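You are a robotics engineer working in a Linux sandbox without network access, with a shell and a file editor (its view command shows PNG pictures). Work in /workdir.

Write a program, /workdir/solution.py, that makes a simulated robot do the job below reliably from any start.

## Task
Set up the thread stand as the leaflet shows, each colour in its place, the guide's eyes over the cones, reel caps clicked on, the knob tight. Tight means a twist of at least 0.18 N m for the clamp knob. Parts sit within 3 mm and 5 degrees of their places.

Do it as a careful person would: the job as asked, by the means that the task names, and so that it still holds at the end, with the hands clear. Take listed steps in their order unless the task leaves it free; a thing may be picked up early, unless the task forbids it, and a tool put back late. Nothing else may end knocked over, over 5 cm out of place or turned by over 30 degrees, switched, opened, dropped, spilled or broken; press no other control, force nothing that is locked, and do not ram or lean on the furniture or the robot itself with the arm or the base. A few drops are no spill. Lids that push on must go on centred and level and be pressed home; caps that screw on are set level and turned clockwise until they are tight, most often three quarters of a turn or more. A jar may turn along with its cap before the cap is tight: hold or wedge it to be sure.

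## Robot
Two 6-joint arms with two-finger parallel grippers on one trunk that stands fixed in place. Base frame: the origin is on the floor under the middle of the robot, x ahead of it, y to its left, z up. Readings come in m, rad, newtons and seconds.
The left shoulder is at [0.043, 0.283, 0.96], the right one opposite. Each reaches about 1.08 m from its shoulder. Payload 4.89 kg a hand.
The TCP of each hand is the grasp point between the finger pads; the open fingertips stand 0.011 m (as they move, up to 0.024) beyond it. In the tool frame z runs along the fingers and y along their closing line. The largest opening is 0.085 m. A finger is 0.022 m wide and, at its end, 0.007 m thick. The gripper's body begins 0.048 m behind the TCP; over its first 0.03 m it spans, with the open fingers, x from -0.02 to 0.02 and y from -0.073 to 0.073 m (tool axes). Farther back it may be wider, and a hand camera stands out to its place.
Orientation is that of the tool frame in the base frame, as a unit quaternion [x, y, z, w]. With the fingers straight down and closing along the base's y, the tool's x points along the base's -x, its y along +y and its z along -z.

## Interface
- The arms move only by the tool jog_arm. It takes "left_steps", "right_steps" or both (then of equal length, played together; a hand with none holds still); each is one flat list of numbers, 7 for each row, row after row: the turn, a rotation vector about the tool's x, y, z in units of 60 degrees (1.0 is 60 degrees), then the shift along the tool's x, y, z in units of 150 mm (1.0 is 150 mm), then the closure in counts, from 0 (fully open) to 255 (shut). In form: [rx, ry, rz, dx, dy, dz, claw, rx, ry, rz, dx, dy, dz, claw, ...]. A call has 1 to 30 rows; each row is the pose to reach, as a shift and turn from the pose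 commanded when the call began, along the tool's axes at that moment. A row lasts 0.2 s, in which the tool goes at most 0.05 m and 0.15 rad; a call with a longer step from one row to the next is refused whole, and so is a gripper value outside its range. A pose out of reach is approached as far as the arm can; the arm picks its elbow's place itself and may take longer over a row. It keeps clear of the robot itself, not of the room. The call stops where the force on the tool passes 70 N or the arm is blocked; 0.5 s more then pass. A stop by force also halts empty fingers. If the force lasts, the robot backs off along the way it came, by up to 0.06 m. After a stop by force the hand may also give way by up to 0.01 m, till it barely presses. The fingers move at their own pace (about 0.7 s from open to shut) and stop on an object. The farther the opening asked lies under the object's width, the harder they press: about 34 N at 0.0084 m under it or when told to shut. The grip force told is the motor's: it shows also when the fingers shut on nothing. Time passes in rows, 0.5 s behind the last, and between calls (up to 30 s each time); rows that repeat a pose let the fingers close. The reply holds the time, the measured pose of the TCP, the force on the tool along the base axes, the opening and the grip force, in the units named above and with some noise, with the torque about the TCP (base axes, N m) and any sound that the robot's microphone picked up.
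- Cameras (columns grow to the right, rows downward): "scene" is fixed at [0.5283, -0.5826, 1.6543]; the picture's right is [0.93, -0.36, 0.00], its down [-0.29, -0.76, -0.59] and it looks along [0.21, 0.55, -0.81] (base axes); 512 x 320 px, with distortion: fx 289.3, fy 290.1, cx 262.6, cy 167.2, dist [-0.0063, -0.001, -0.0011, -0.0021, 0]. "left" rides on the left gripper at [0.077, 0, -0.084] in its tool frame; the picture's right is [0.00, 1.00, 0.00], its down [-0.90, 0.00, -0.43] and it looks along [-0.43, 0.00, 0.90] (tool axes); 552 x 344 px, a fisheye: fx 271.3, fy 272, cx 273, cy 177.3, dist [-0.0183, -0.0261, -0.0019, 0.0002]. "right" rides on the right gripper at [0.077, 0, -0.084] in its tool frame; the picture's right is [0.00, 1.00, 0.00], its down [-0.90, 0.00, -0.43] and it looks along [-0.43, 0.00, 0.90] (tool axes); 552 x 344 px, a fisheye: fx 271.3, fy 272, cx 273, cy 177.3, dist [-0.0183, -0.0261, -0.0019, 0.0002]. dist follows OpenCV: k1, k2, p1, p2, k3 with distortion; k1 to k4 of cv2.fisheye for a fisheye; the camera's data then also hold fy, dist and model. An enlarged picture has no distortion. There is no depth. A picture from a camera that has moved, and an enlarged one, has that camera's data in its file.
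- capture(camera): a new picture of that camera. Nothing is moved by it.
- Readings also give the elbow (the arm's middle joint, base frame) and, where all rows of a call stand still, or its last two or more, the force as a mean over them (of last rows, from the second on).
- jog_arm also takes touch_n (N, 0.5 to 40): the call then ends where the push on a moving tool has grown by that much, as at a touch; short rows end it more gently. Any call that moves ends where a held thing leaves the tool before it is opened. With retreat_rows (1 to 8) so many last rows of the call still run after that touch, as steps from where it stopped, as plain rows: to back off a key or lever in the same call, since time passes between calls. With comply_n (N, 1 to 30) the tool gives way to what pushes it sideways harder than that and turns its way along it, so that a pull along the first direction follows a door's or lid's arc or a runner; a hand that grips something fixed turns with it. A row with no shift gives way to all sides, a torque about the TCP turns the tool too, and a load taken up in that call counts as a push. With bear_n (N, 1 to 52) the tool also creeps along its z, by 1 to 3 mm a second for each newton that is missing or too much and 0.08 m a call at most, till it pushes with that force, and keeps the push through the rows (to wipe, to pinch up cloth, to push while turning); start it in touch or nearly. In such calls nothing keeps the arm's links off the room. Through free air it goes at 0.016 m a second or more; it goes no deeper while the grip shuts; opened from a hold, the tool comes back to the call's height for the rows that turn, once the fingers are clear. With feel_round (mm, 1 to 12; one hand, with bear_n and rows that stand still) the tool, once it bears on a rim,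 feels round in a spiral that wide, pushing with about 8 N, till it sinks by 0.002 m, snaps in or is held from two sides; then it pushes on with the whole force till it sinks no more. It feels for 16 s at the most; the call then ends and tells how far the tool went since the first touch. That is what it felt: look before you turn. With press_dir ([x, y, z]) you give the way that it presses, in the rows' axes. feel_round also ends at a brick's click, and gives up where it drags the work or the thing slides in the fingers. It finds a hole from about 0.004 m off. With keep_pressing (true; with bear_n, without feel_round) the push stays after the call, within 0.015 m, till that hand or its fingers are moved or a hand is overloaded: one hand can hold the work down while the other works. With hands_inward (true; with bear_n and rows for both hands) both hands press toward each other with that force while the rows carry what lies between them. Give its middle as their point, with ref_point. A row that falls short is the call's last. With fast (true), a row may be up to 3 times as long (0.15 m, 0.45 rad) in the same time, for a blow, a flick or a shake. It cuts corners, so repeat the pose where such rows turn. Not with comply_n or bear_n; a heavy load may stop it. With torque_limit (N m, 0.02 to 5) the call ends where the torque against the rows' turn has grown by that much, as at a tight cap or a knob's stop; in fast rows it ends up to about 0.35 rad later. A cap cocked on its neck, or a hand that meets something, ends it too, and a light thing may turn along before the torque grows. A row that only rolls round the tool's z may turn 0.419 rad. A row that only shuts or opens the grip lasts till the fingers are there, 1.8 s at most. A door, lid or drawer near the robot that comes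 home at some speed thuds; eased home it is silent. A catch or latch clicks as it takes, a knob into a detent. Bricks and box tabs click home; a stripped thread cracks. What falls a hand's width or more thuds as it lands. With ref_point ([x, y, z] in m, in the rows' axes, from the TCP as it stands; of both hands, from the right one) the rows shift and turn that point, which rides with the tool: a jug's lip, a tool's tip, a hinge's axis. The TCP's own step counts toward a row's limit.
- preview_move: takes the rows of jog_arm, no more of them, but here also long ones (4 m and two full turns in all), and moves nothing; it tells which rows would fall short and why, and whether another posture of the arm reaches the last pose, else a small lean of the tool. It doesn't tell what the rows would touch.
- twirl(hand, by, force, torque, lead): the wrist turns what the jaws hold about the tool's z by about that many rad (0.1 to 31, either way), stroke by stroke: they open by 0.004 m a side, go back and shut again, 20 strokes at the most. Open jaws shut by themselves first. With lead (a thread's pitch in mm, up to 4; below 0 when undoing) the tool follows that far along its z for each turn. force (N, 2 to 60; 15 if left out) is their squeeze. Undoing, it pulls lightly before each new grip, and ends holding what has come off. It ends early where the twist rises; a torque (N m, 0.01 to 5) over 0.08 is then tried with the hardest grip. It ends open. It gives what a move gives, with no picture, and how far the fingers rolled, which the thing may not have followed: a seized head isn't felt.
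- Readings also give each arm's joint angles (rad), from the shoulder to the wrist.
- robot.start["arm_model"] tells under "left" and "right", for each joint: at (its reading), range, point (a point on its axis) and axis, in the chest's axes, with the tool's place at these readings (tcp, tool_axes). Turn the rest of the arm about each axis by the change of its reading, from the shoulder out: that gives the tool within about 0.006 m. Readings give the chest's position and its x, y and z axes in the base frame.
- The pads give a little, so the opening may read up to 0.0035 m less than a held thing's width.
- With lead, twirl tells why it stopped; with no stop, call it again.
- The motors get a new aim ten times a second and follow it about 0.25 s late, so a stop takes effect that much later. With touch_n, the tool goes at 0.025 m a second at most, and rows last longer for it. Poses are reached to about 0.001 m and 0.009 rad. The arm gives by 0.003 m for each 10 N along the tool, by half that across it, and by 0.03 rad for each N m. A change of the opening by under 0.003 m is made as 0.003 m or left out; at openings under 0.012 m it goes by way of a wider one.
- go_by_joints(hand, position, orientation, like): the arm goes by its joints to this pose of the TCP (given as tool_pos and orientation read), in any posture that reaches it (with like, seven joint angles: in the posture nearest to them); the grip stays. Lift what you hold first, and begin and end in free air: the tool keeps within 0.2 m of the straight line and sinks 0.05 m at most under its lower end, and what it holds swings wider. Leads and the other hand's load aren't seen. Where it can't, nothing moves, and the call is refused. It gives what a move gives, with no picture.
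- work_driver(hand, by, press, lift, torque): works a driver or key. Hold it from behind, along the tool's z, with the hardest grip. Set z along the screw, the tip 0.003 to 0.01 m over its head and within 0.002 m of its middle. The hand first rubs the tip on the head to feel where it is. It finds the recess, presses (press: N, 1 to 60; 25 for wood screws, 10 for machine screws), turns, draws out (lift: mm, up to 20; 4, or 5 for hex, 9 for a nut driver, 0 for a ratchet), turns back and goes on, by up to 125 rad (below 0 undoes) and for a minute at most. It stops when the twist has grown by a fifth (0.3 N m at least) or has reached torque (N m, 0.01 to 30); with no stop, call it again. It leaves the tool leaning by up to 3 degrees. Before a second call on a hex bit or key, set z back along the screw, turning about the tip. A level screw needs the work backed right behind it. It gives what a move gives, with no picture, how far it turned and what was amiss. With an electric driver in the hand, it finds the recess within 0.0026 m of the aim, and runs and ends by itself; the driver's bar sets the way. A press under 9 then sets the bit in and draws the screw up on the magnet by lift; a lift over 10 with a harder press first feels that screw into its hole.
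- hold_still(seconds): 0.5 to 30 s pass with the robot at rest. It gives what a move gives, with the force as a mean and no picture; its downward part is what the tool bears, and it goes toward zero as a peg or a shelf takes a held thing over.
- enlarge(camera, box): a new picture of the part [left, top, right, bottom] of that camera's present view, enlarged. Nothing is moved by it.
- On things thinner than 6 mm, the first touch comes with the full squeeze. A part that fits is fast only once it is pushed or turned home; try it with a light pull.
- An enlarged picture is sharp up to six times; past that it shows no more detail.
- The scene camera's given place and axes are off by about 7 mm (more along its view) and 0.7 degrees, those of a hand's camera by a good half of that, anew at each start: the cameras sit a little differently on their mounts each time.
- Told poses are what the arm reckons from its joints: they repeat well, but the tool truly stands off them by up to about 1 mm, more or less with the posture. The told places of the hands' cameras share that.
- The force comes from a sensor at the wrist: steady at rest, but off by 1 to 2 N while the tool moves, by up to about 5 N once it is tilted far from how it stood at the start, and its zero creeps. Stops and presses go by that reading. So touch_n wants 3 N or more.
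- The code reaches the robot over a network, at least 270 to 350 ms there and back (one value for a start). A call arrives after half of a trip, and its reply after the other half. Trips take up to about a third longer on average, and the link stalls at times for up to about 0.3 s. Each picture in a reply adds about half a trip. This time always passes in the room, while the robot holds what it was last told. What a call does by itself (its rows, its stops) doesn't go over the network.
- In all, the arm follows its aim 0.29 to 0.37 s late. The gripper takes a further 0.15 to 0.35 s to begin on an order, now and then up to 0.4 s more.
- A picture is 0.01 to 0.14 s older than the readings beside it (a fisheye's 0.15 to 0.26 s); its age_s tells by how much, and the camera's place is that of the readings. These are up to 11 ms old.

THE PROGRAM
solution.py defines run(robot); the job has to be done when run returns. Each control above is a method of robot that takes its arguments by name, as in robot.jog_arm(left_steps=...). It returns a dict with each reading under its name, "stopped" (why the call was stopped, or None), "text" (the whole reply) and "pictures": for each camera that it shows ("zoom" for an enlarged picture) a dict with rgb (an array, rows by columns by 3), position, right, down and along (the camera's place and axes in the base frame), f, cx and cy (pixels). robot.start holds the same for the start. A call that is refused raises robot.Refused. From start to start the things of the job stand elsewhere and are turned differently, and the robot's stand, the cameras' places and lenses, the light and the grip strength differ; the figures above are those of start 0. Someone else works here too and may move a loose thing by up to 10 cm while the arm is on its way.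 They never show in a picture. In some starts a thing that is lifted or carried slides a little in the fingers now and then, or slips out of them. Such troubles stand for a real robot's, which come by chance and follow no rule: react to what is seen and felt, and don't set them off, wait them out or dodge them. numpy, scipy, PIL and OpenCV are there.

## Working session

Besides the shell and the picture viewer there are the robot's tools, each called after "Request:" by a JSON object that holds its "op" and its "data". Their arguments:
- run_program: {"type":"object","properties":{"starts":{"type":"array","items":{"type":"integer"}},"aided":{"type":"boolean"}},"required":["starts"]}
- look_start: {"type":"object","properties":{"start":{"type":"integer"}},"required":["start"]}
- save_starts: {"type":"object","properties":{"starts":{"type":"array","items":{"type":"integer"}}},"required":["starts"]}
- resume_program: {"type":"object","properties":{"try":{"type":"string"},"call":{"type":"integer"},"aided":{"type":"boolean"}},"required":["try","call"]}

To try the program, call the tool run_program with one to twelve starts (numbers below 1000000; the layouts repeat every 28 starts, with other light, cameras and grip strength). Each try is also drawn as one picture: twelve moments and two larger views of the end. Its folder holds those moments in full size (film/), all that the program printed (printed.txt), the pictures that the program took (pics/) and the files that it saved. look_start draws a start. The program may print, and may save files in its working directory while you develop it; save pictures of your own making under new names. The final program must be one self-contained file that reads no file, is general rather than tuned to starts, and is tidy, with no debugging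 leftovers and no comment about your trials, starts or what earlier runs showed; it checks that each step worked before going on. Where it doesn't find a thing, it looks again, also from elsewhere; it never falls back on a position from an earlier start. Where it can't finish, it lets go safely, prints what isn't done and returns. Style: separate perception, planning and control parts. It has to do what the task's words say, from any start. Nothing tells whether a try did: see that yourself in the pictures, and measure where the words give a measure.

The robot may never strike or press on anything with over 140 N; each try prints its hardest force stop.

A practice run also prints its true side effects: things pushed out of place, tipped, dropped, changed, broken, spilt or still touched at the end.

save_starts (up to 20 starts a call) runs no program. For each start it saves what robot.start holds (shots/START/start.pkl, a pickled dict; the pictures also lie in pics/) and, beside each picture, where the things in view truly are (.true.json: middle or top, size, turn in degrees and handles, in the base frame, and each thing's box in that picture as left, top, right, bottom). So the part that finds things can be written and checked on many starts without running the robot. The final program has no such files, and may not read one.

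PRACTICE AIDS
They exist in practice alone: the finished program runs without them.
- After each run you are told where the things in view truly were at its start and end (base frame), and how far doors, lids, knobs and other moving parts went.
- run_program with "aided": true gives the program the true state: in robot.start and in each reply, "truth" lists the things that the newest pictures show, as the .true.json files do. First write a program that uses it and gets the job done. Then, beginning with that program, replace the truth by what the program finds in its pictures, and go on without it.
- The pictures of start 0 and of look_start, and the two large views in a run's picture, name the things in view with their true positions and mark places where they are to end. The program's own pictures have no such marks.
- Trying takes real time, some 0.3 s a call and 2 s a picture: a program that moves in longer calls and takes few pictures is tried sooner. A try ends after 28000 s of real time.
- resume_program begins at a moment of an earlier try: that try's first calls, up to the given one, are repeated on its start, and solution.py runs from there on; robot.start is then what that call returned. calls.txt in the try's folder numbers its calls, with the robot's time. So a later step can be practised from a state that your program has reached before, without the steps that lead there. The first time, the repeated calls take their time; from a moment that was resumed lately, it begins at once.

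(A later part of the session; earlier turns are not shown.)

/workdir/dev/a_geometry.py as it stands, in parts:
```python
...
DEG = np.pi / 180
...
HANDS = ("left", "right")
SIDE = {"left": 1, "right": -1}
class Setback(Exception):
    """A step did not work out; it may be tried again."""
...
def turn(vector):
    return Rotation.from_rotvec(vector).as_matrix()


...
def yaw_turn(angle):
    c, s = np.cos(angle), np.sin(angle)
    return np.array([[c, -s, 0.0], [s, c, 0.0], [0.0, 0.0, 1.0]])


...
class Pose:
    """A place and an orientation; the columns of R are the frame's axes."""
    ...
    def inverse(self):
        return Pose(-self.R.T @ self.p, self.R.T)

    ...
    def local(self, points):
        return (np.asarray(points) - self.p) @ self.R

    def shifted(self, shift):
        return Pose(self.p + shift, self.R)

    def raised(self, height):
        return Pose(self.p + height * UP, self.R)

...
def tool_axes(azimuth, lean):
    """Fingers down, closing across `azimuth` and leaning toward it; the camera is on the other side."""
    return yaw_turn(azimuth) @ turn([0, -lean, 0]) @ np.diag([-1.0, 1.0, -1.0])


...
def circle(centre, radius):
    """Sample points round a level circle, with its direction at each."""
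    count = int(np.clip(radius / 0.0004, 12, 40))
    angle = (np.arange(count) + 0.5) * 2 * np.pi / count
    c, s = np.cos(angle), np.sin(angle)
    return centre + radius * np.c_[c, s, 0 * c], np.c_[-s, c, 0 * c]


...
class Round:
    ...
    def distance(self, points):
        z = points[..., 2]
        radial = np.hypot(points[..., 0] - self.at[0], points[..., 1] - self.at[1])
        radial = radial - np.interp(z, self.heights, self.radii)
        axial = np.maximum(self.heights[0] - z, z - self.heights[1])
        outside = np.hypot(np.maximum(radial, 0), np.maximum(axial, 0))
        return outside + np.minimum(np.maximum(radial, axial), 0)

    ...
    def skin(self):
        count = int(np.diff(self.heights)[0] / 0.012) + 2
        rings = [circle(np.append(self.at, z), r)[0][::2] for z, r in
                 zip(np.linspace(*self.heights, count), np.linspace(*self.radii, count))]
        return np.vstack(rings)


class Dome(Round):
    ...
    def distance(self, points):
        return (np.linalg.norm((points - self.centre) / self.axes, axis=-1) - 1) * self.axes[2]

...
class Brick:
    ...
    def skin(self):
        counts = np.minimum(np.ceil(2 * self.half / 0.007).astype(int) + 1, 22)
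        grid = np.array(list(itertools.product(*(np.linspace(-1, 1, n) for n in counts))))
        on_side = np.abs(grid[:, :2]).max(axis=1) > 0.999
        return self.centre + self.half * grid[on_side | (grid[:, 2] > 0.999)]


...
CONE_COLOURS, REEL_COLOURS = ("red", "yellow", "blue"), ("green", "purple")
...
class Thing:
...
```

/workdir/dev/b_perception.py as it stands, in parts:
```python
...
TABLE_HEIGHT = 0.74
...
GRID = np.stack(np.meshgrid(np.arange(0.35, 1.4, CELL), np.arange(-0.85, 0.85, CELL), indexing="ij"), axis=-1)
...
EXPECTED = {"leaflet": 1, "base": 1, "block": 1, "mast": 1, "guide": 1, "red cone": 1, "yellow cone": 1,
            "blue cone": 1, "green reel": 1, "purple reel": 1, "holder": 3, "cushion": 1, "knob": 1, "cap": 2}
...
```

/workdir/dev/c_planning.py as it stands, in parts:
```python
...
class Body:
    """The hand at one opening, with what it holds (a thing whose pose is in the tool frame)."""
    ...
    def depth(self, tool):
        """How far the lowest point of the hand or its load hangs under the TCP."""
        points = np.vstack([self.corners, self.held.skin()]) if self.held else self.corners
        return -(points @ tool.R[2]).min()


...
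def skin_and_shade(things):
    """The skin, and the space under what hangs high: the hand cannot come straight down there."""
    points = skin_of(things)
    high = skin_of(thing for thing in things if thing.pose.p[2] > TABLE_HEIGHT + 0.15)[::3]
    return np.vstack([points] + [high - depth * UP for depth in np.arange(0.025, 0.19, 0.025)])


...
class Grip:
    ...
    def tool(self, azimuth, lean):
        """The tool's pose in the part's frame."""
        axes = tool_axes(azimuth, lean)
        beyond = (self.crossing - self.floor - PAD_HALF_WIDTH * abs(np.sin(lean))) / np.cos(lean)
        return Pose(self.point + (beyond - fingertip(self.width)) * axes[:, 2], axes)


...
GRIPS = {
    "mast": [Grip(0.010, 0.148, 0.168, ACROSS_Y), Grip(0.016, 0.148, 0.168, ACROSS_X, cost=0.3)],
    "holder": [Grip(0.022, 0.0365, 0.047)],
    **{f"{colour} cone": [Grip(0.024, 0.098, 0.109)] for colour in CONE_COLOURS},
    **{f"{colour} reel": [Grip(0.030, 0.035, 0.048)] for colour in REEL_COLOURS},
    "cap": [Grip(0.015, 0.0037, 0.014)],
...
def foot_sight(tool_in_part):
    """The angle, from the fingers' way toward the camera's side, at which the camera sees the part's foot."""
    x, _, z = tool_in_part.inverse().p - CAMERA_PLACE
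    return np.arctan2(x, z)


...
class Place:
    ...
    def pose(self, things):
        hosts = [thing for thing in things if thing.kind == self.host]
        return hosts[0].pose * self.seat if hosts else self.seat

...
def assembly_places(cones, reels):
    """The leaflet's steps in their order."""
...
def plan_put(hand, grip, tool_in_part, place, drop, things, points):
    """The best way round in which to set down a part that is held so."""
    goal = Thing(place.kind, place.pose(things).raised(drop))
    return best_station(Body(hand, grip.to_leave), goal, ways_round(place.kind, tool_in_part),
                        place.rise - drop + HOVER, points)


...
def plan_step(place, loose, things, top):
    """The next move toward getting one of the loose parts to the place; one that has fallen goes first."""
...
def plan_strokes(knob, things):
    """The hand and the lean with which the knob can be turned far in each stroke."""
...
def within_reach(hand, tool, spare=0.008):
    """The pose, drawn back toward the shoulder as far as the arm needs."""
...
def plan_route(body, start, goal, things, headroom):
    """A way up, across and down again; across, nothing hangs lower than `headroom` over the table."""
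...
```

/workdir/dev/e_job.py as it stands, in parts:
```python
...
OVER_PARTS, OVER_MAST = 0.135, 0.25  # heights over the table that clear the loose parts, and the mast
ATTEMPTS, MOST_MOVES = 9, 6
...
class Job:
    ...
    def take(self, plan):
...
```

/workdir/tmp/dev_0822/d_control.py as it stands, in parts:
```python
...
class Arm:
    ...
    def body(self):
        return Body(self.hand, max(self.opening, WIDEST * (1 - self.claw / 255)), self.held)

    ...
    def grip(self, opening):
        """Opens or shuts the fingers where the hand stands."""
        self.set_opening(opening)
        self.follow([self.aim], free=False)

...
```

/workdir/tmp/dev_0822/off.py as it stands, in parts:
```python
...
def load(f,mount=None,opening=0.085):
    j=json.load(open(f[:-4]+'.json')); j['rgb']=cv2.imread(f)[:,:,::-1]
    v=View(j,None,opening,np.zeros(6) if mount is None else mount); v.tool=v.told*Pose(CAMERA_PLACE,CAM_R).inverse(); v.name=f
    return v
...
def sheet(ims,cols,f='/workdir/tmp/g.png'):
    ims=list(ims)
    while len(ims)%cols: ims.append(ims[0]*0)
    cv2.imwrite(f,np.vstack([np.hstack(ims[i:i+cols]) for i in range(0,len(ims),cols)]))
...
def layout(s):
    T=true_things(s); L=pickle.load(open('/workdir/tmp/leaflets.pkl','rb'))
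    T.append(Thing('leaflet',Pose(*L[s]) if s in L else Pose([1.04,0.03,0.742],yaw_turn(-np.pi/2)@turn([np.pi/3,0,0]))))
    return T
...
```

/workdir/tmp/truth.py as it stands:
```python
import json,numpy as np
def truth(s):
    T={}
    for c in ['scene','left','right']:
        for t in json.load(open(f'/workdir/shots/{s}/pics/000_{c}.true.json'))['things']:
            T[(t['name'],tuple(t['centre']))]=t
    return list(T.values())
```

```bash
cd /workdir; cat tmp/t21.py; echo ------; cat tmp/t41.py; python - <<'E'
exec(open('/workdir/dev/off.py').read())
L=pickle.load(open('/workdir/tmp/leaflets.pkl','rb'))
for s in range(28):
    T=layout(s); b=[t for t in T if t.kind=='base'][0]
    print(s,b.pose.p[:2],round(b.pose.yaw/DEG),len(T),T[-1].pose.p[:2],round(T[-1].pose.yaw/DEG), 'maxx %.2f'%max(t.pose.p[0] for t in T[:-1]),'y %.2f %.2f'%(min(t.pose.p[1] for t in T),max(t.pose.p[1] for t in T)))
E
```

```text
exec(open('/workdir/dev/off.py').read())
rng=np.random.default_rng(int(sys.argv[1])); top=np.float32((GRID[...,0]>.57)&(GRID[...,0]<1.28)&(GRID[...,1]>-.63)&(GRID[...,1]<.67))
places=assembly_places(CONE_COLOURS,REEL_COLOURS)
def lean(t): return np.arcsin(-t.R[2,0])/DEG
for it in range(int(sys.argv[2])):
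    s=rng.integers(28); T=layout(s); n=rng.choice([0,1,4,7,9,9,11,13,13]); place=places[n]
    for p in places[:n]:
        t=[t for t in T if t.kind==p.kind and not hasattr(t,'m')][0]; t.pose=p.pose([x for x in T if x is not t]); t.m=1
    part=[t for t in T if t.kind==place.kind and not hasattr(t,'m')][0]; home=part.pose.p; oth=[t for t in T if t is not part]
    while 1:
        ways=[w for w in resting_ways(part.kind,rng.uniform(0,7))if w[2,2]<.9]; tl=rng.choice(RESTING_TILTS[part.kind]); ways=[w for w in ways if abs(np.arccos(np.clip(w[2,2],-1,1))/DEG-tl)<1]
        part.pose=resting(part.kind,ways[rng.integers(len(ways))],BOUNDS[part.kind].centre,home+rng.normal(0,.07,3),.74)
        if part.skin()[:,0].min()>.57 and abs(part.middle[1])<.6 and min(o.distance(part.skin()).min() for o in oth)>0: break
    gap=min(o.distance(part.skin()).min() for o in oth)
    line_=f'{s:2d} {part.kind:11s} tilt {part.pose.tilt/DEG:3.0f} at {part.middle[0]:.2f} {part.middle[1]:5.2f} gap {gap*1e3:2.0f}:'; t0=time.time()
    for step in range(5):
        plan=plan_step(place,[t for t in T if not hasattr(t,'m') and (t is part or t.kind!=part.kind)],T,top)
        if not plan: line_+=' NONE'; break
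        if plan.part is not part: line_+=' clear '+plan.part.kind; plan.part.pose=plan.place.seat; continue
        Q=plan.place.pose(T); line_+=f' [{plan.hand[0]} c{plan.cost:.0f} {lean(part.pose*plan.take):.0f}>{lean(Q*plan.put):.0f} t{Q.tilt/DEG:.0f} d{(Thing(part.kind,Q).skin()[:,2].min()-.74)*1e3:.0f}]'
        if Q.tilt<45*DEG: break
        part.pose=Q
    print(line_,'%.0fs'%(time.time()-t0),flush=True)
------
# recovery planner on falls near the stand / against things: seed count
exec(open('/workdir/dev/off.py').read())
rng=np.random.default_rng(int(sys.argv[1])); top=np.float32((GRID[...,0]>.57)&(GRID[...,0]<1.28)&(GRID[...,1]>-.63)&(GRID[...,1]<.67))
places=assembly_places(CONE_COLOURS,REEL_COLOURS)
def lean(t): return np.arccos(min(-t.R[2,2],1))/DEG
ok=0; N=int(sys.argv[2]); only=[int(a) for a in sys.argv[3:]]
for it in range(N):
    s=rng.integers(28); T=layout(s); n=rng.choice([0,1,2,3,4,5,6,7,8,9,10,11,13]); place=places[n]
    for p in places[:n]:
        t=[t for t in T if t.kind==p.kind and not hasattr(t,'m')][0]; t.pose=p.pose([x for x in T if x is not t]); t.m=1
    part=[t for t in T if t.kind==place.kind and not hasattr(t,'m')][0]; home=part.pose.p; oth=[t for t in T if t is not part]
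    def gap(): return min(min(o.distance(part.skin()).min(),part.distance(o.skin()).min()) for o in oth)
    while 1:
        tl=rng.choice(RESTING_TILTS[part.kind]); ways=[w for w in resting_ways(part.kind,rng.uniform(0,7)) if abs(np.arccos(np.clip(w[2,2],-1,1))/DEG-tl)<1]
        at=home+rng.uniform(0,1)*(place.pose(T).p-home)+rng.normal(0,.05,3); W=ways[rng.integers(len(ways))]
        part.pose=resting(part.kind,W,BOUNDS[part.kind].centre,at,.74)
        if gap()<0: part.pose=part.pose.raised(.0155) if T[0].kind=='base' and T[0].distance(part.skin()*[1,1,0]+[0,0,.747]).max()<0.004 else part.pose
        if gap()<0: continue
        way=np.cross(W[:,2],UP)*rng.choice([-1,1])*.003*(part.pose.p[2]<.79 and abs(W[2,2])<.9 and part.kind!='mast')
        for k in range(int(rng.uniform(0,35))):
            old=part.pose; part.pose=old.shifted(way)
            if gap()<0 or part.skin()[:,2].min()>.745: part.pose=old; break
        if part.skin()[:,0].min()>.57 and abs(part.middle[1])<.6: break
    if only and it not in only: continue
    LAST=([Thing(t.kind,t.pose) for t in T],n); near=min(oth,key=lambda o:o.distance(part.skin()).min())
    line_=f'{it:2d} L{s:2d} {part.kind:11s} t{part.pose.tilt/DEG:3.0f} at {part.middle[0]:.2f} {part.middle[1]:5.2f} z{(part.skin()[:,2].min()-.74)*1e3:.0f} gap {gap()*1e3:2.0f} {near.kind}:'; t0=time.time(); good=False
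    for step in range(5):
        plan=plan_step(place,[t for t in T if not hasattr(t,'m') and t.kind!='base' and (t is part or t.kind!=part.kind)],T,top)
        if not plan: line_+=' NONE'; break
        if plan.part is not part: line_+=' clear '+plan.part.kind; plan.part.pose=plan.place.seat; continue
        Q=plan.place.pose(T); line_+=f' [{plan.hand[0]} w{plan.grip.width*1e3:.0f} c{plan.cost:.0f} {lean(part.pose*plan.take):.0f}>{lean(Q*plan.put):.0f} t{Q.tilt/DEG:.0f}]'
        if Q.tilt<45*DEG: good=True; break
        part.pose=Q
    ok+=good
    if not good or only or time.time()-t0>40: print(line_,'%.0fs'%(time.time()-t0),flush=True)
print('solved',ok,'of',N)
if only:
    pickle.dump(([(t.kind,t.pose.p,t.pose.R) for t in LAST[0]],LAST[1]),open('/workdir/tmp/last%s.pkl'%sys.argv[1],'wb'))
0 [0.8   0.034] -86 17 [1.04 0.03] -90 maxx 0.97 y -0.44 0.48
1 [0.885 0.073] 97 17 [1.0254 0.1102] -86 maxx 0.96 y -0.47 0.50
2 [0.763 0.014] 89 17 [ 1.0396 -0.1276] -93 maxx 1.01 y -0.43 0.44
3 [ 0.86  -0.023] -97 17 [1.0494 0.0916] -86 maxx 0.97 y -0.46 0.52
4 [ 0.861 -0.002] -87 17 [1.0375 0.0175] -83 maxx 1.05 y -0.49 0.45
5 [0.804 0.018] -92 17 [1.04 0.03] -90 maxx 0.97 y -0.48 0.47
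6 [0.793 0.006] -87 17 [ 1.0038 -0.059 ] -90 maxx 1.04 y -0.37 0.53
7 [0.798 0.05 ] -87 17 [ 1.0359 -0.0652] -95 maxx 1.03 y -0.35 0.46
8 [0.85  0.023] -176 17 [1.0493 0.0362] -90 maxx 0.99 y -0.42 0.41
9 [ 0.817 -0.023] 92 17 [ 1.0607 -0.0076] -94 maxx 1.05 y -0.45 0.48
10 [ 0.786 -0.003] -91 17 [1.04 0.03] -90 maxx 1.00 y -0.42 0.47
11 [0.853 0.013] 79 17 [1.04 0.03] -90 maxx 0.98 y -0.44 0.37
12 [0.792 0.005] 89 17 [1.0397 0.03  ] -95 maxx 0.96 y -0.47 0.41
13 [0.789 0.029] -86 17 [1.0411 0.0199] -88 maxx 1.07 y -0.40 0.46
14 [0.805 0.159] -94 17 [1.04 0.03] -90 maxx 1.03 y -0.32 0.58
15 [ 0.872 -0.032] 113 17 [ 1.0359 -0.0494] -95 maxx 0.98 y -0.52 0.39
16 [0.807 0.043] -86 17 [1.04 0.03] -90 maxx 0.97 y -0.31 0.54
17 [0.805 0.003] -93 17 [1.04 0.03] -90 maxx 0.95 y -0.45 0.42
18 [ 0.816 -0.074] -90 17 [1.04 0.03] -90 maxx 0.98 y -0.58 0.34
19 [0.878 0.049] 84 17 [1.04 0.03] -90 maxx 1.07 y -0.33 0.53
20 [ 0.804 -0.026] -86 17 [ 1.0435 -0.0435] -92 maxx 1.03 y -0.39 0.53
21 [0.795 0.059] -90 17 [1.04 0.03] -90 maxx 1.06 y -0.50 0.41
22 [ 0.868 -0.061] -79 17 [1.0436 0.0782] -100 maxx 0.93 y -0.51 0.49
23 [ 0.815 -0.08 ] -90 17 [1.04 0.03] -90 maxx 1.02 y -0.46 0.44
24 [ 0.798 -0.035] -90 17 [1.04 0.03] -90 maxx 0.96 y -0.49 0.36
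25 [ 0.797 -0.039] -91 17 [1.04 0.03] -90 maxx 1.00 y -0.55 0.43
26 [ 0.819 -0.086] -86 17 [1.04 0.03] -90 maxx 1.01 y -0.54 0.44
27 [ 0.888 -0.041] -9 17 [1.0803 0.1174] -96 maxx 1.07 y -0.44 0.48
```

```bash
cd /workdir; cat > tmp/t65.py <<'E'
# whole-job planning on made-up layouts: seed count
exec(open('/workdir/dev/off.py').read())
rng=np.random.default_rng(int(sys.argv[1])); top=np.float32((GRID[...,0]>.57)&(GRID[...,0]<1.28)&(GRID[...,1]>-.63)&(GRID[...,1]<.67))
POOL={}
for s in range(28):
    T=layout(s); b=[t for t in T if t.kind=='base'][0]
    for t in T: POOL.setdefault(t.kind.split()[-1],[]).append((t.pose.p-[0,b.pose.p[1]*0.6,0],t.pose.R))
def gap(a,b): return min(a.distance(b.skin(),1).min(),b.distance(a.skin(),1).min()) if np.linalg.norm(a.middle-b.middle)<.42 else 1
def make():
    while 1:
        base=Thing('base',Pose([rng.uniform(.76,.90),rng.uniform(-.1,.16),.74],yaw_turn(rng.uniform(0,7) if rng.random()<.75 else rng.choice([-1,1])*np.pi/2+rng.normal(0,.1))))
        leaf=Thing('leaflet',Pose([rng.uniform(1.0,1.09),rng.uniform(-.13,.13),.742],yaw_turn(-np.pi/2+rng.normal(0,.07))@turn([np.pi/3,0,0])))
        if gap(base,leaf)>.035: break
    T=[base,leaf]
    for kind in ['guide','block']+[k for k,n in EXPECTED.items() for _ in range(n) if k in GRIPS and k not in('guide','mast')]:
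        P=POOL[kind.split()[-1]]
        for tries in range(400):
            p,R=P[rng.integers(len(P))]
            t=Thing(kind,Pose(p+[rng.normal(0,.03),rng.normal(0,.03)+.6*base.pose.p[1],0],yaw_turn(rng.normal(0,.25)+(rng.random()<.5)*np.pi*(kind=='guide'))@R))
            sk=t.skin()
            if sk[:,0].min()>.58 and t.pose.p[0]<1.08 and -.6<t.pose.p[1]<.6 and all(gap(t,o)>.03 for o in T) and leaf.pose.local(sk)[:,2].min()>0 or False: break
        else: return make()
        T.append(t)
        if kind=='block': T.append(Thing('mast',t.pose.raised(.006)))
    return T
def lean(t): return np.arccos(min(-t.R[2,2],1))/DEG
places=assembly_places(CONE_COLOURS,REEL_COLOURS)
for it in range(int(sys.argv[2])):
    T=make(); pickle.dump([(t.kind,t.pose.p,t.pose.R) for t in T],open(f'/workdir/tmp/lay_{sys.argv[1]}_{it}.pkl','wb'))
    base=T[0]; out=f'{sys.argv[1]}_{it} base {base.pose.p[0]:.2f} {base.pose.p[1]:5.2f} {base.pose.yaw/DEG:4.0f}:'; t0=time.time(); done=[]
    at={h:Pose([0.42,SIDE[h]*0.5,1.12],tool_axes(0,0)) for h in HANDS}
    try:
        for place in places:
            for move in range(MOST_MOVES):
                plan=plan_step(place,[t for t in T[1:] if t not in done],T,top)
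                if not plan: raise Setback('NO PLAN '+place.kind)
                part=plan.part; grasp=part.pose*plan.take; body=Body(plan.hand,plan.grip.to_take); lowest=grasp.p[2]-body.depth(grasp)
                over=max(part.skin()[:,2].max()+.02-lowest,TABLE_HEIGHT+OVER_PARTS-lowest)
                plan_route(body,at[plan.hand],within_reach(plan.hand,grasp.raised(over)),T,OVER_PARTS)
                others=[t for t in T if t is not part]; seat=plan.place.pose(others)
                hover=(seat*plan.put).raised(plan.place.hover).shifted(-.035*base.pose.R[:,1]*(place.host=='mast' and plan.place is place))
                plan_route(Body(plan.hand,plan.grip.width,Thing(part.kind,plan.take.inverse())),within_reach(plan.hand,grasp.raised(.02+.02*(part.kind=='mast'))),hover,others,OVER_PARTS)
                part.pose=seat; tool=seat*plan.put; body=Body(plan.hand,plan.grip.to_leave)
                at={h:Pose([0.42,SIDE[h]*0.5,1.12],tool_axes(0,0)) for h in HANDS}
                at[plan.hand]=within_reach(plan.hand,tool.raised(max(part.skin()[:,2].max()+.02-(tool.p[2]-body.depth(tool)),.02)))
                if plan.cost>7 or plan.place is not place: out+=f' {part.kind}{"" if plan.place is place else "*"} c{plan.cost:.0f} l{lean(tool):.0f};'
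                if plan.place is place: done.append(part); break
            else: raise Setback('TOO MANY '+place.kind)
        st=plan_strokes(done[-1],T)
        if not st: raise Setback('NO STROKES')
        out+=f' strokes {st.sweep/DEG:.0f} l{lean(st.tool):.0f}'
    except Setback as e: out+=f' !!! {place.kind} {e}'
    print(out,'%.0fs'%(time.time()-t0),flush=True)
E
python - <<'E'
exec(open('/workdir/dev/off.py').read())
def gap(a,b): return min(a.distance(b.skin(),1).min(),b.distance(a.skin(),1).min())
G=sorted((round(1e3*gap(a,b)),s,a.kind,b.kind) for s in range(28) for a,b in itertools.combinations(layout(s),2) if {a.kind,b.kind}!={'mast','block'} and np.linalg.norm(a.middle-b.middle)<.3)
print(G[:14])
E
export OMP_NUM_THREADS=1 OPENBLAS_NUM_THREADS=1; (timeout 560 python tmp/t65.py 1 30 > tmp/o1.txt 2>&1 & timeout 560 python tmp/t65.py 2 30 > tmp/o2.txt 2>&1; wait); cat tmp/o1.txt tmp/o2.txt
```

```text
[(-2, 23, 'holder', 'leaflet'), (2, 26, 'yellow cone', 'leaflet'), (11, 19, 'green reel', 'leaflet'), (16, 25, 'yellow cone', 'leaflet'), (17, 17, 'base', 'block'), (17, 20, 'cushion', 'block'), (18, 7, 'base', 'block'), (18, 18, 'base', 'block'), (18, 23, 'base', 'guide'), (20, 14, 'base', 'guide'), (21, 16, 'purple reel', 'cushion'), (22, 9, 'base', 'block'), (23, 4, 'block', 'knob'), (23, 17, 'base', 'blue cone')]
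1_0 base 0.83  0.15   20: strokes 150 l0 28s
1_1 base 0.79  0.05  -42: strokes 150 l10 28s
1_2 base 0.88 -0.09  -87: guide c7 l55; strokes 100 l35 29s
1_3 base 0.78  0.01  175: strokes 150 l0 25s
1_4 base 0.78  0.12  110: strokes 150 l0 21s
1_5 base 0.88  0.15   99: green reel* c6 l0; purple reel* c5 l10; cap* c4 l0; strokes 150 l0 35s
1_6 base 0.83  0.08  -92: strokes 110 l25 25s
1_7 base 0.80  0.13  -91: strokes 140 l10 23s
1_8 base 0.83  0.08  -88: strokes 120 l25 33s
1_9 base 0.83 -0.04  -89: strokes 110 l30 25s
1_10 base 0.78  0.13  -18: strokes 150 l0 27s
1_11 base 0.78 -0.07   87: strokes 150 l0 29s
1_12 base 0.86 -0.00 -111: strokes 90 l30 23s
1_13 base 0.87  0.05   36: cushion c8 l50; strokes 150 l10 38s
1_14 base 0.79  0.03 -109: strokes 110 l20 26s
1_15 base 0.89 -0.04  -91: guide* c10 l0; guide c7 l55; strokes 90 l40 51s
1_16 base 0.81 -0.09  -86: knob* c5 l5; strokes 120 l20 47s
1_17 base 0.79  0.03   96: cushion* c2 l5; strokes 150 l0 35s
2_0 base 0.80 -0.02  -80: strokes 110 l25 29s
2_1 base 0.84  0.15   -6: strokes 150 l0 27s
2_2 base 0.80  0.11  111: strokes 150 l0 23s
2_3 base 0.79 -0.05  -91: strokes 130 l20 27s
2_4 base 0.78  0.04  110: cushion* c2 l10; strokes 150 l0 34s
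2_5 base 0.81  0.02   21: strokes 150 l0 23s
2_6 base 0.84  0.10  121: green reel* c6 l0; purple reel* c5 l0; strokes 150 l0 35s
2_7 base 0.79 -0.03   16: strokes 150 l0 21s
2_8 base 0.79 -0.01 -104: strokes 110 l20 25s
2_9 base 0.80 -0.07   35: strokes 150 l0 31s
2_10 base 0.83  0.03   87: cushion* c5 l0; strokes 150 l0 42s
2_11 base 0.80 -0.00   90: cushion* c4 l20; strokes 150 l0 40s
2_12 base 0.77  0.01  -91: strokes 120 l20 29s
2_13 base 0.77  0.06 -133: strokes 140 l15 27s
2_14 base 0.79 -0.05   27: strokes 150 l0 30s
2_15 base 0.81  0.15   84: strokes 150 l0 23s
2_16 base 0.89  0.02   94: cushion* c7 l0; strokes 130 l20 53s
2_17 base 0.77  0.09  148: strokes 150 l0 22s
```

```bash
cd /workdir; sed -e 's/gap(t,o)>.03 /gap(t,o)>.016 /' -e 's/rng.uniform(.76,.90)/rng.uniform(.83,.91)/' -e 's/gap(base,leaf)>.035/gap(base,leaf)>.017/' tmp/t65.py > tmp/t66.py; export OMP_NUM_THREADS=1 OPENBLAS_NUM_THREADS=1; timeout 1700 python tmp/t66.py 3 60 > tmp/o1.txt 2>&1 & timeout 1700 python tmp/t66.py 4 60 > tmp/o2.txt 2>&1; wait; cat tmp/o1.txt tmp/o2.txt | wc -l
```

```text
Still running in the background as job /tmp/bash_jobs.1000/27b37482b1e7 (pid 11173).
```

```bash
cd /workdir; cat tmp/o1.txt tmp/o2.txt | wc -l; cat tmp/o1.txt tmp/o2.txt | grep -E "!!!|c[1-9][0-9]|Error|strokes [4-7]0"
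```

```text
104
3_21 base 0.89 -0.06   89: !!! cushion NO PLAN cushion 35s
3_22 base 0.88  0.04   56: holder* c4 l0; !!! yellow cone there is no free way for the hand 34s
3_25 base 0.89 -0.09   97: holder* c3 l0; purple reel* c6 l30; knob* c0 l15; !!! cushion NO PLAN cushion 100s
3_28 base 0.87  0.14  -88: !!! mast NO PLAN mast 1s
3_31 base 0.90 -0.05   88: !!! cushion NO PLAN cushion 30s
3_39 base 0.86 -0.09   69: knob* c0 l0; !!! cushion NO PLAN cushion 60s
3_42 base 0.89  0.08   99: !!! yellow cone there is no free way for the hand 13s
4_0 base 0.91  0.03   81: !!! yellow cone there is no free way for the hand 12s
4_11 base 0.91 -0.08  -90: !!! guide NO PLAN guide 27s
4_14 base 0.90  0.05   80: !!! yellow cone there is no free way for the hand 11s
4_33 base 0.90  0.01  -90: !!! guide NO PLAN guide 30s
```

```bash
cd /workdir
cat > tmp/lay.py <<'E'
exec(open('/workdir/dev/off.py').read())
top=np.float32((GRID[...,0]>.57)&(GRID[...,0]<1.28)&(GRID[...,1]>-.63)&(GRID[...,1]<.67))
places=assembly_places(CONE_COLOURS,REEL_COLOURS)
def lean(t): return np.arccos(min(-t.R[2,2],1))/DEG
def lay(name,n=0):
    T=[Thing(k,Pose(p,R)) for k,p,R in pickle.load(open(f'/workdir/tmp/lay_{name}.pkl','rb'))] if isinstance(name,str) else layout(name)
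    done=[]
    for p in places[:n]:
        t=[t for t in T if t.kind==p.kind and t not in done][0]; t.pose=p.pose([x for x in T if x is not t]); done.append(t)
    return T,done
def plot(T,extra=(),S=420):
    im=np.full((S,S,3),255,np.uint8)
    def px(p): return np.c_[(.45-p[:,1])/.9*S,(1.35-p[:,0])/.9*S].astype(int)
    for t in T:
        for u in px(t.skin()): cv2.circle(im,tuple(u),1,(0,0,0) if t.kind!='base' else (160,160,0),-1)
    for e in extra:
        for u in px(e): cv2.circle(im,tuple(u),1,(0,0,255),-1)
    return im
E
cat > tmp/t67.py <<'E'
exec(open('/workdir/tmp/lay.py').read())
ims=[]
for name,n in (('3_21',11),('3_25',11),('3_31',11),('3_39',11),('4_11',12),('4_33',12),('3_28',0),('3_22',5),('3_42',5),('4_0',5),('4_14',5),(1,11)):
    T,done=lay(name,n); place=places[n]; part=[t for t in T if t.kind==place.kind][0]; oth=[t for t in T if t is not part]
    im=plot(T); cv2.putText(im,f'{name} {place.kind}',(5,18),0,.6,(255,0,0),2); ims.append(im)
    for label,things in (('all',oth),('no leaflet',[t for t in oth if t.kind!='leaflet']),('stand only',[T[0]]+done)):
        pts=skin_and_shade(things); ok=[]
        for L in np.arange(-70,71,5):
            for hand in HANDS:
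                for g in GRIPS[place.kind]:
                    for az in g.azimuths or (0,):
                        st=plan_put(hand,g,g.tool(az,L*DEG),place,0,things,pts)
                        if st: ok.append((round(float(st.cost),1),hand[0],int(L),round(foot_sight(g.tool(0,L*DEG))/DEG)))
        print(name,place.kind,place.pose(T).p[:2],label,len(ok),sorted(ok)[:5])
sheet(ims,4)
E
python tmp/t67.py
```

```text
3_21 cushion [0.9413 0.0244] all 0 []
3_21 cushion [0.9413 0.0244] no leaflet 0 []
3_21 cushion [0.9413 0.0244] stand only 0 []
3_25 cushion [0.9287 0.0016] all 0 []
3_25 cushion [0.9287 0.0016] no leaflet 0 []
3_25 cushion [0.9287 0.0016] stand only 0 []
3_31 cushion [0.9538 0.036 ] all 0 []
3_31 cushion [0.9538 0.036 ] no leaflet 0 []
3_31 cushion [0.9538 0.036 ] stand only 0 []
3_39 cushion [ 0.9401 -0.0248] all 0 []
3_39 cushion [ 0.9401 -0.0248] no leaflet 0 []
3_39 cushion [ 0.9401 -0.0248] stand only 0 []
4_11 guide [ 0.9657 -0.0784] all 0 []
4_11 guide [ 0.9657 -0.0784] no leaflet 0 []
4_11 guide [ 0.9657 -0.0784] stand only 0 []
4_33 guide [0.9597 0.0117] all 0 []
4_33 guide [0.9597 0.0117] no leaflet 0 []
4_33 guide [0.9597 0.0117] stand only 0 []
3_28 mast [0.9268 0.1422] all 96 [(0.0, 'l', -70, -60), (0.0, 'l', -70, -60), (0.0, 'l', -65, -56), (0.0, 'l', -65, -56), (0.0, 'l', -60, -52)]
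3_28 mast [0.9268 0.1422] no leaflet 96 [(0.0, 'l', -70, -60), (0.0, 'l', -70, -60), (0.0, 'l', -65, -56), (0.0, 'l', -65, -56), (0.0, 'l', -60, -52)]
3_28 mast [0.9268 0.1422] stand only 96 [(0.0, 'l', -70, -60), (0.0, 'l', -70, -60), (0.0, 'l', -65, -56), (0.0, 'l', -65, -56), (0.0, 'l', -60, -52)]
3_22 yellow cone [0.8715 0.0425] all 40 [(0.0, 'r', -55, -45), (0.0, 'r', -50, -43), (0.0, 'r', 50, 2), (0.0, 'r', 55, 4), (0.1, 'r', -60, -47)]
3_22 yellow cone [0.8715 0.0425] no leaflet 40 [(0.0, 'r', -55, -45), (0.0, 'r', -50, -43), (0.0, 'r', 50, 2), (0.0, 'r', 55, 4), (0.1, 'r', -60, -47)]
3_22 yellow cone [0.8715 0.0425] stand only 40 [(0.0, 'r', -55, -45), (0.0, 'r', -50, -43), (0.0, 'r', 50, 2), (0.0, 'r', 55, 4), (0.1, 'r', -60, -47)]
3_42 yellow cone [0.8805 0.0771] all 38 [(0.1, 'l', -70, -51), (0.1, 'l', -65, -49), (0.1, 'l', -60, -47), (0.1, 'l', -55, -45), (0.1, 'l', 60, 6)]
3_42 yellow cone [0.8805 0.0771] no leaflet 38 [(0.1, 'l', -70, -51), (0.1, 'l', -65, -49), (0.1, 'l', -60, -47), (0.1, 'l', -55, -45), (0.1, 'l', 60, 6)]
3_42 yellow cone [0.8805 0.0771] stand only 38 [(0.1, 'l', -70, -51), (0.1, 'l', -65, -49), (0.1, 'l', -60, -47), (0.1, 'l', -55, -45), (0.1, 'l', 60, 6)]
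4_0 yellow cone [0.8976 0.0343] all 28 [(0.2, 'r', -60, -47), (0.2, 'r', -55, -45), (0.2, 'r', -50, -43), (0.2, 'r', 50, 2), (0.2, 'r', 55, 4)]
4_0 yellow cone [0.8976 0.0343] no leaflet 28 [(0.2, 'r', -60, -47), (0.2, 'r', -55, -45), (0.2, 'r', -50, -43), (0.2, 'r', 50, 2), (0.2, 'r', 55, 4)]
4_0 yellow cone [0.8976 0.0343] stand only 28 [(0.2, 'r', -60, -47), (0.2, 'r', -55, -45), (0.2, 'r', -50, -43), (0.2, 'r', 50, 2), (0.2, 'r', 55, 4)]
4_14 yellow cone [0.8931 0.0466] all 30 [(0.2, 'r', -60, -47), (0.2, 'r', -55, -45), (0.2, 'r', -50, -43), (0.2, 'r', 50, 2), (0.2, 'r', 55, 4)]
4_14 yellow cone [0.8931 0.0466] no leaflet 30 [(0.2, 'r', -60, -47), (0.2, 'r', -55, -45), (0.2, 'r', -50, -43), (0.2, 'r', 50, 2), (0.2, 'r', 55, 4)]
4_14 yellow cone [0.8931 0.0466] stand only 30 [(0.2, 'r', -60, -47), (0.2, 'r', -55, -45), (0.2, 'r', -50, -43), (0.2, 'r', 50, 2), (0.2, 'r', 55, 4)]
1 cushion [0.9243 0.1635] all 3 [(3.6, 'l', 5, -33), (4.2, 'l', 0, -33), (4.9, 'l', 10, -32)]
1 cushion [0.9243 0.1635] no leaflet 3 [(3.6, 'l', 5, -33), (4.2, 'l', 0, -33), (4.9, 'l', 10, -32)]
1 cushion [0.9243 0.1635] stand only 3 [(3.6, 'l', 5, -33), (4.2, 'l', 0, -33), (4.9, 'l', 10, -32)]
```

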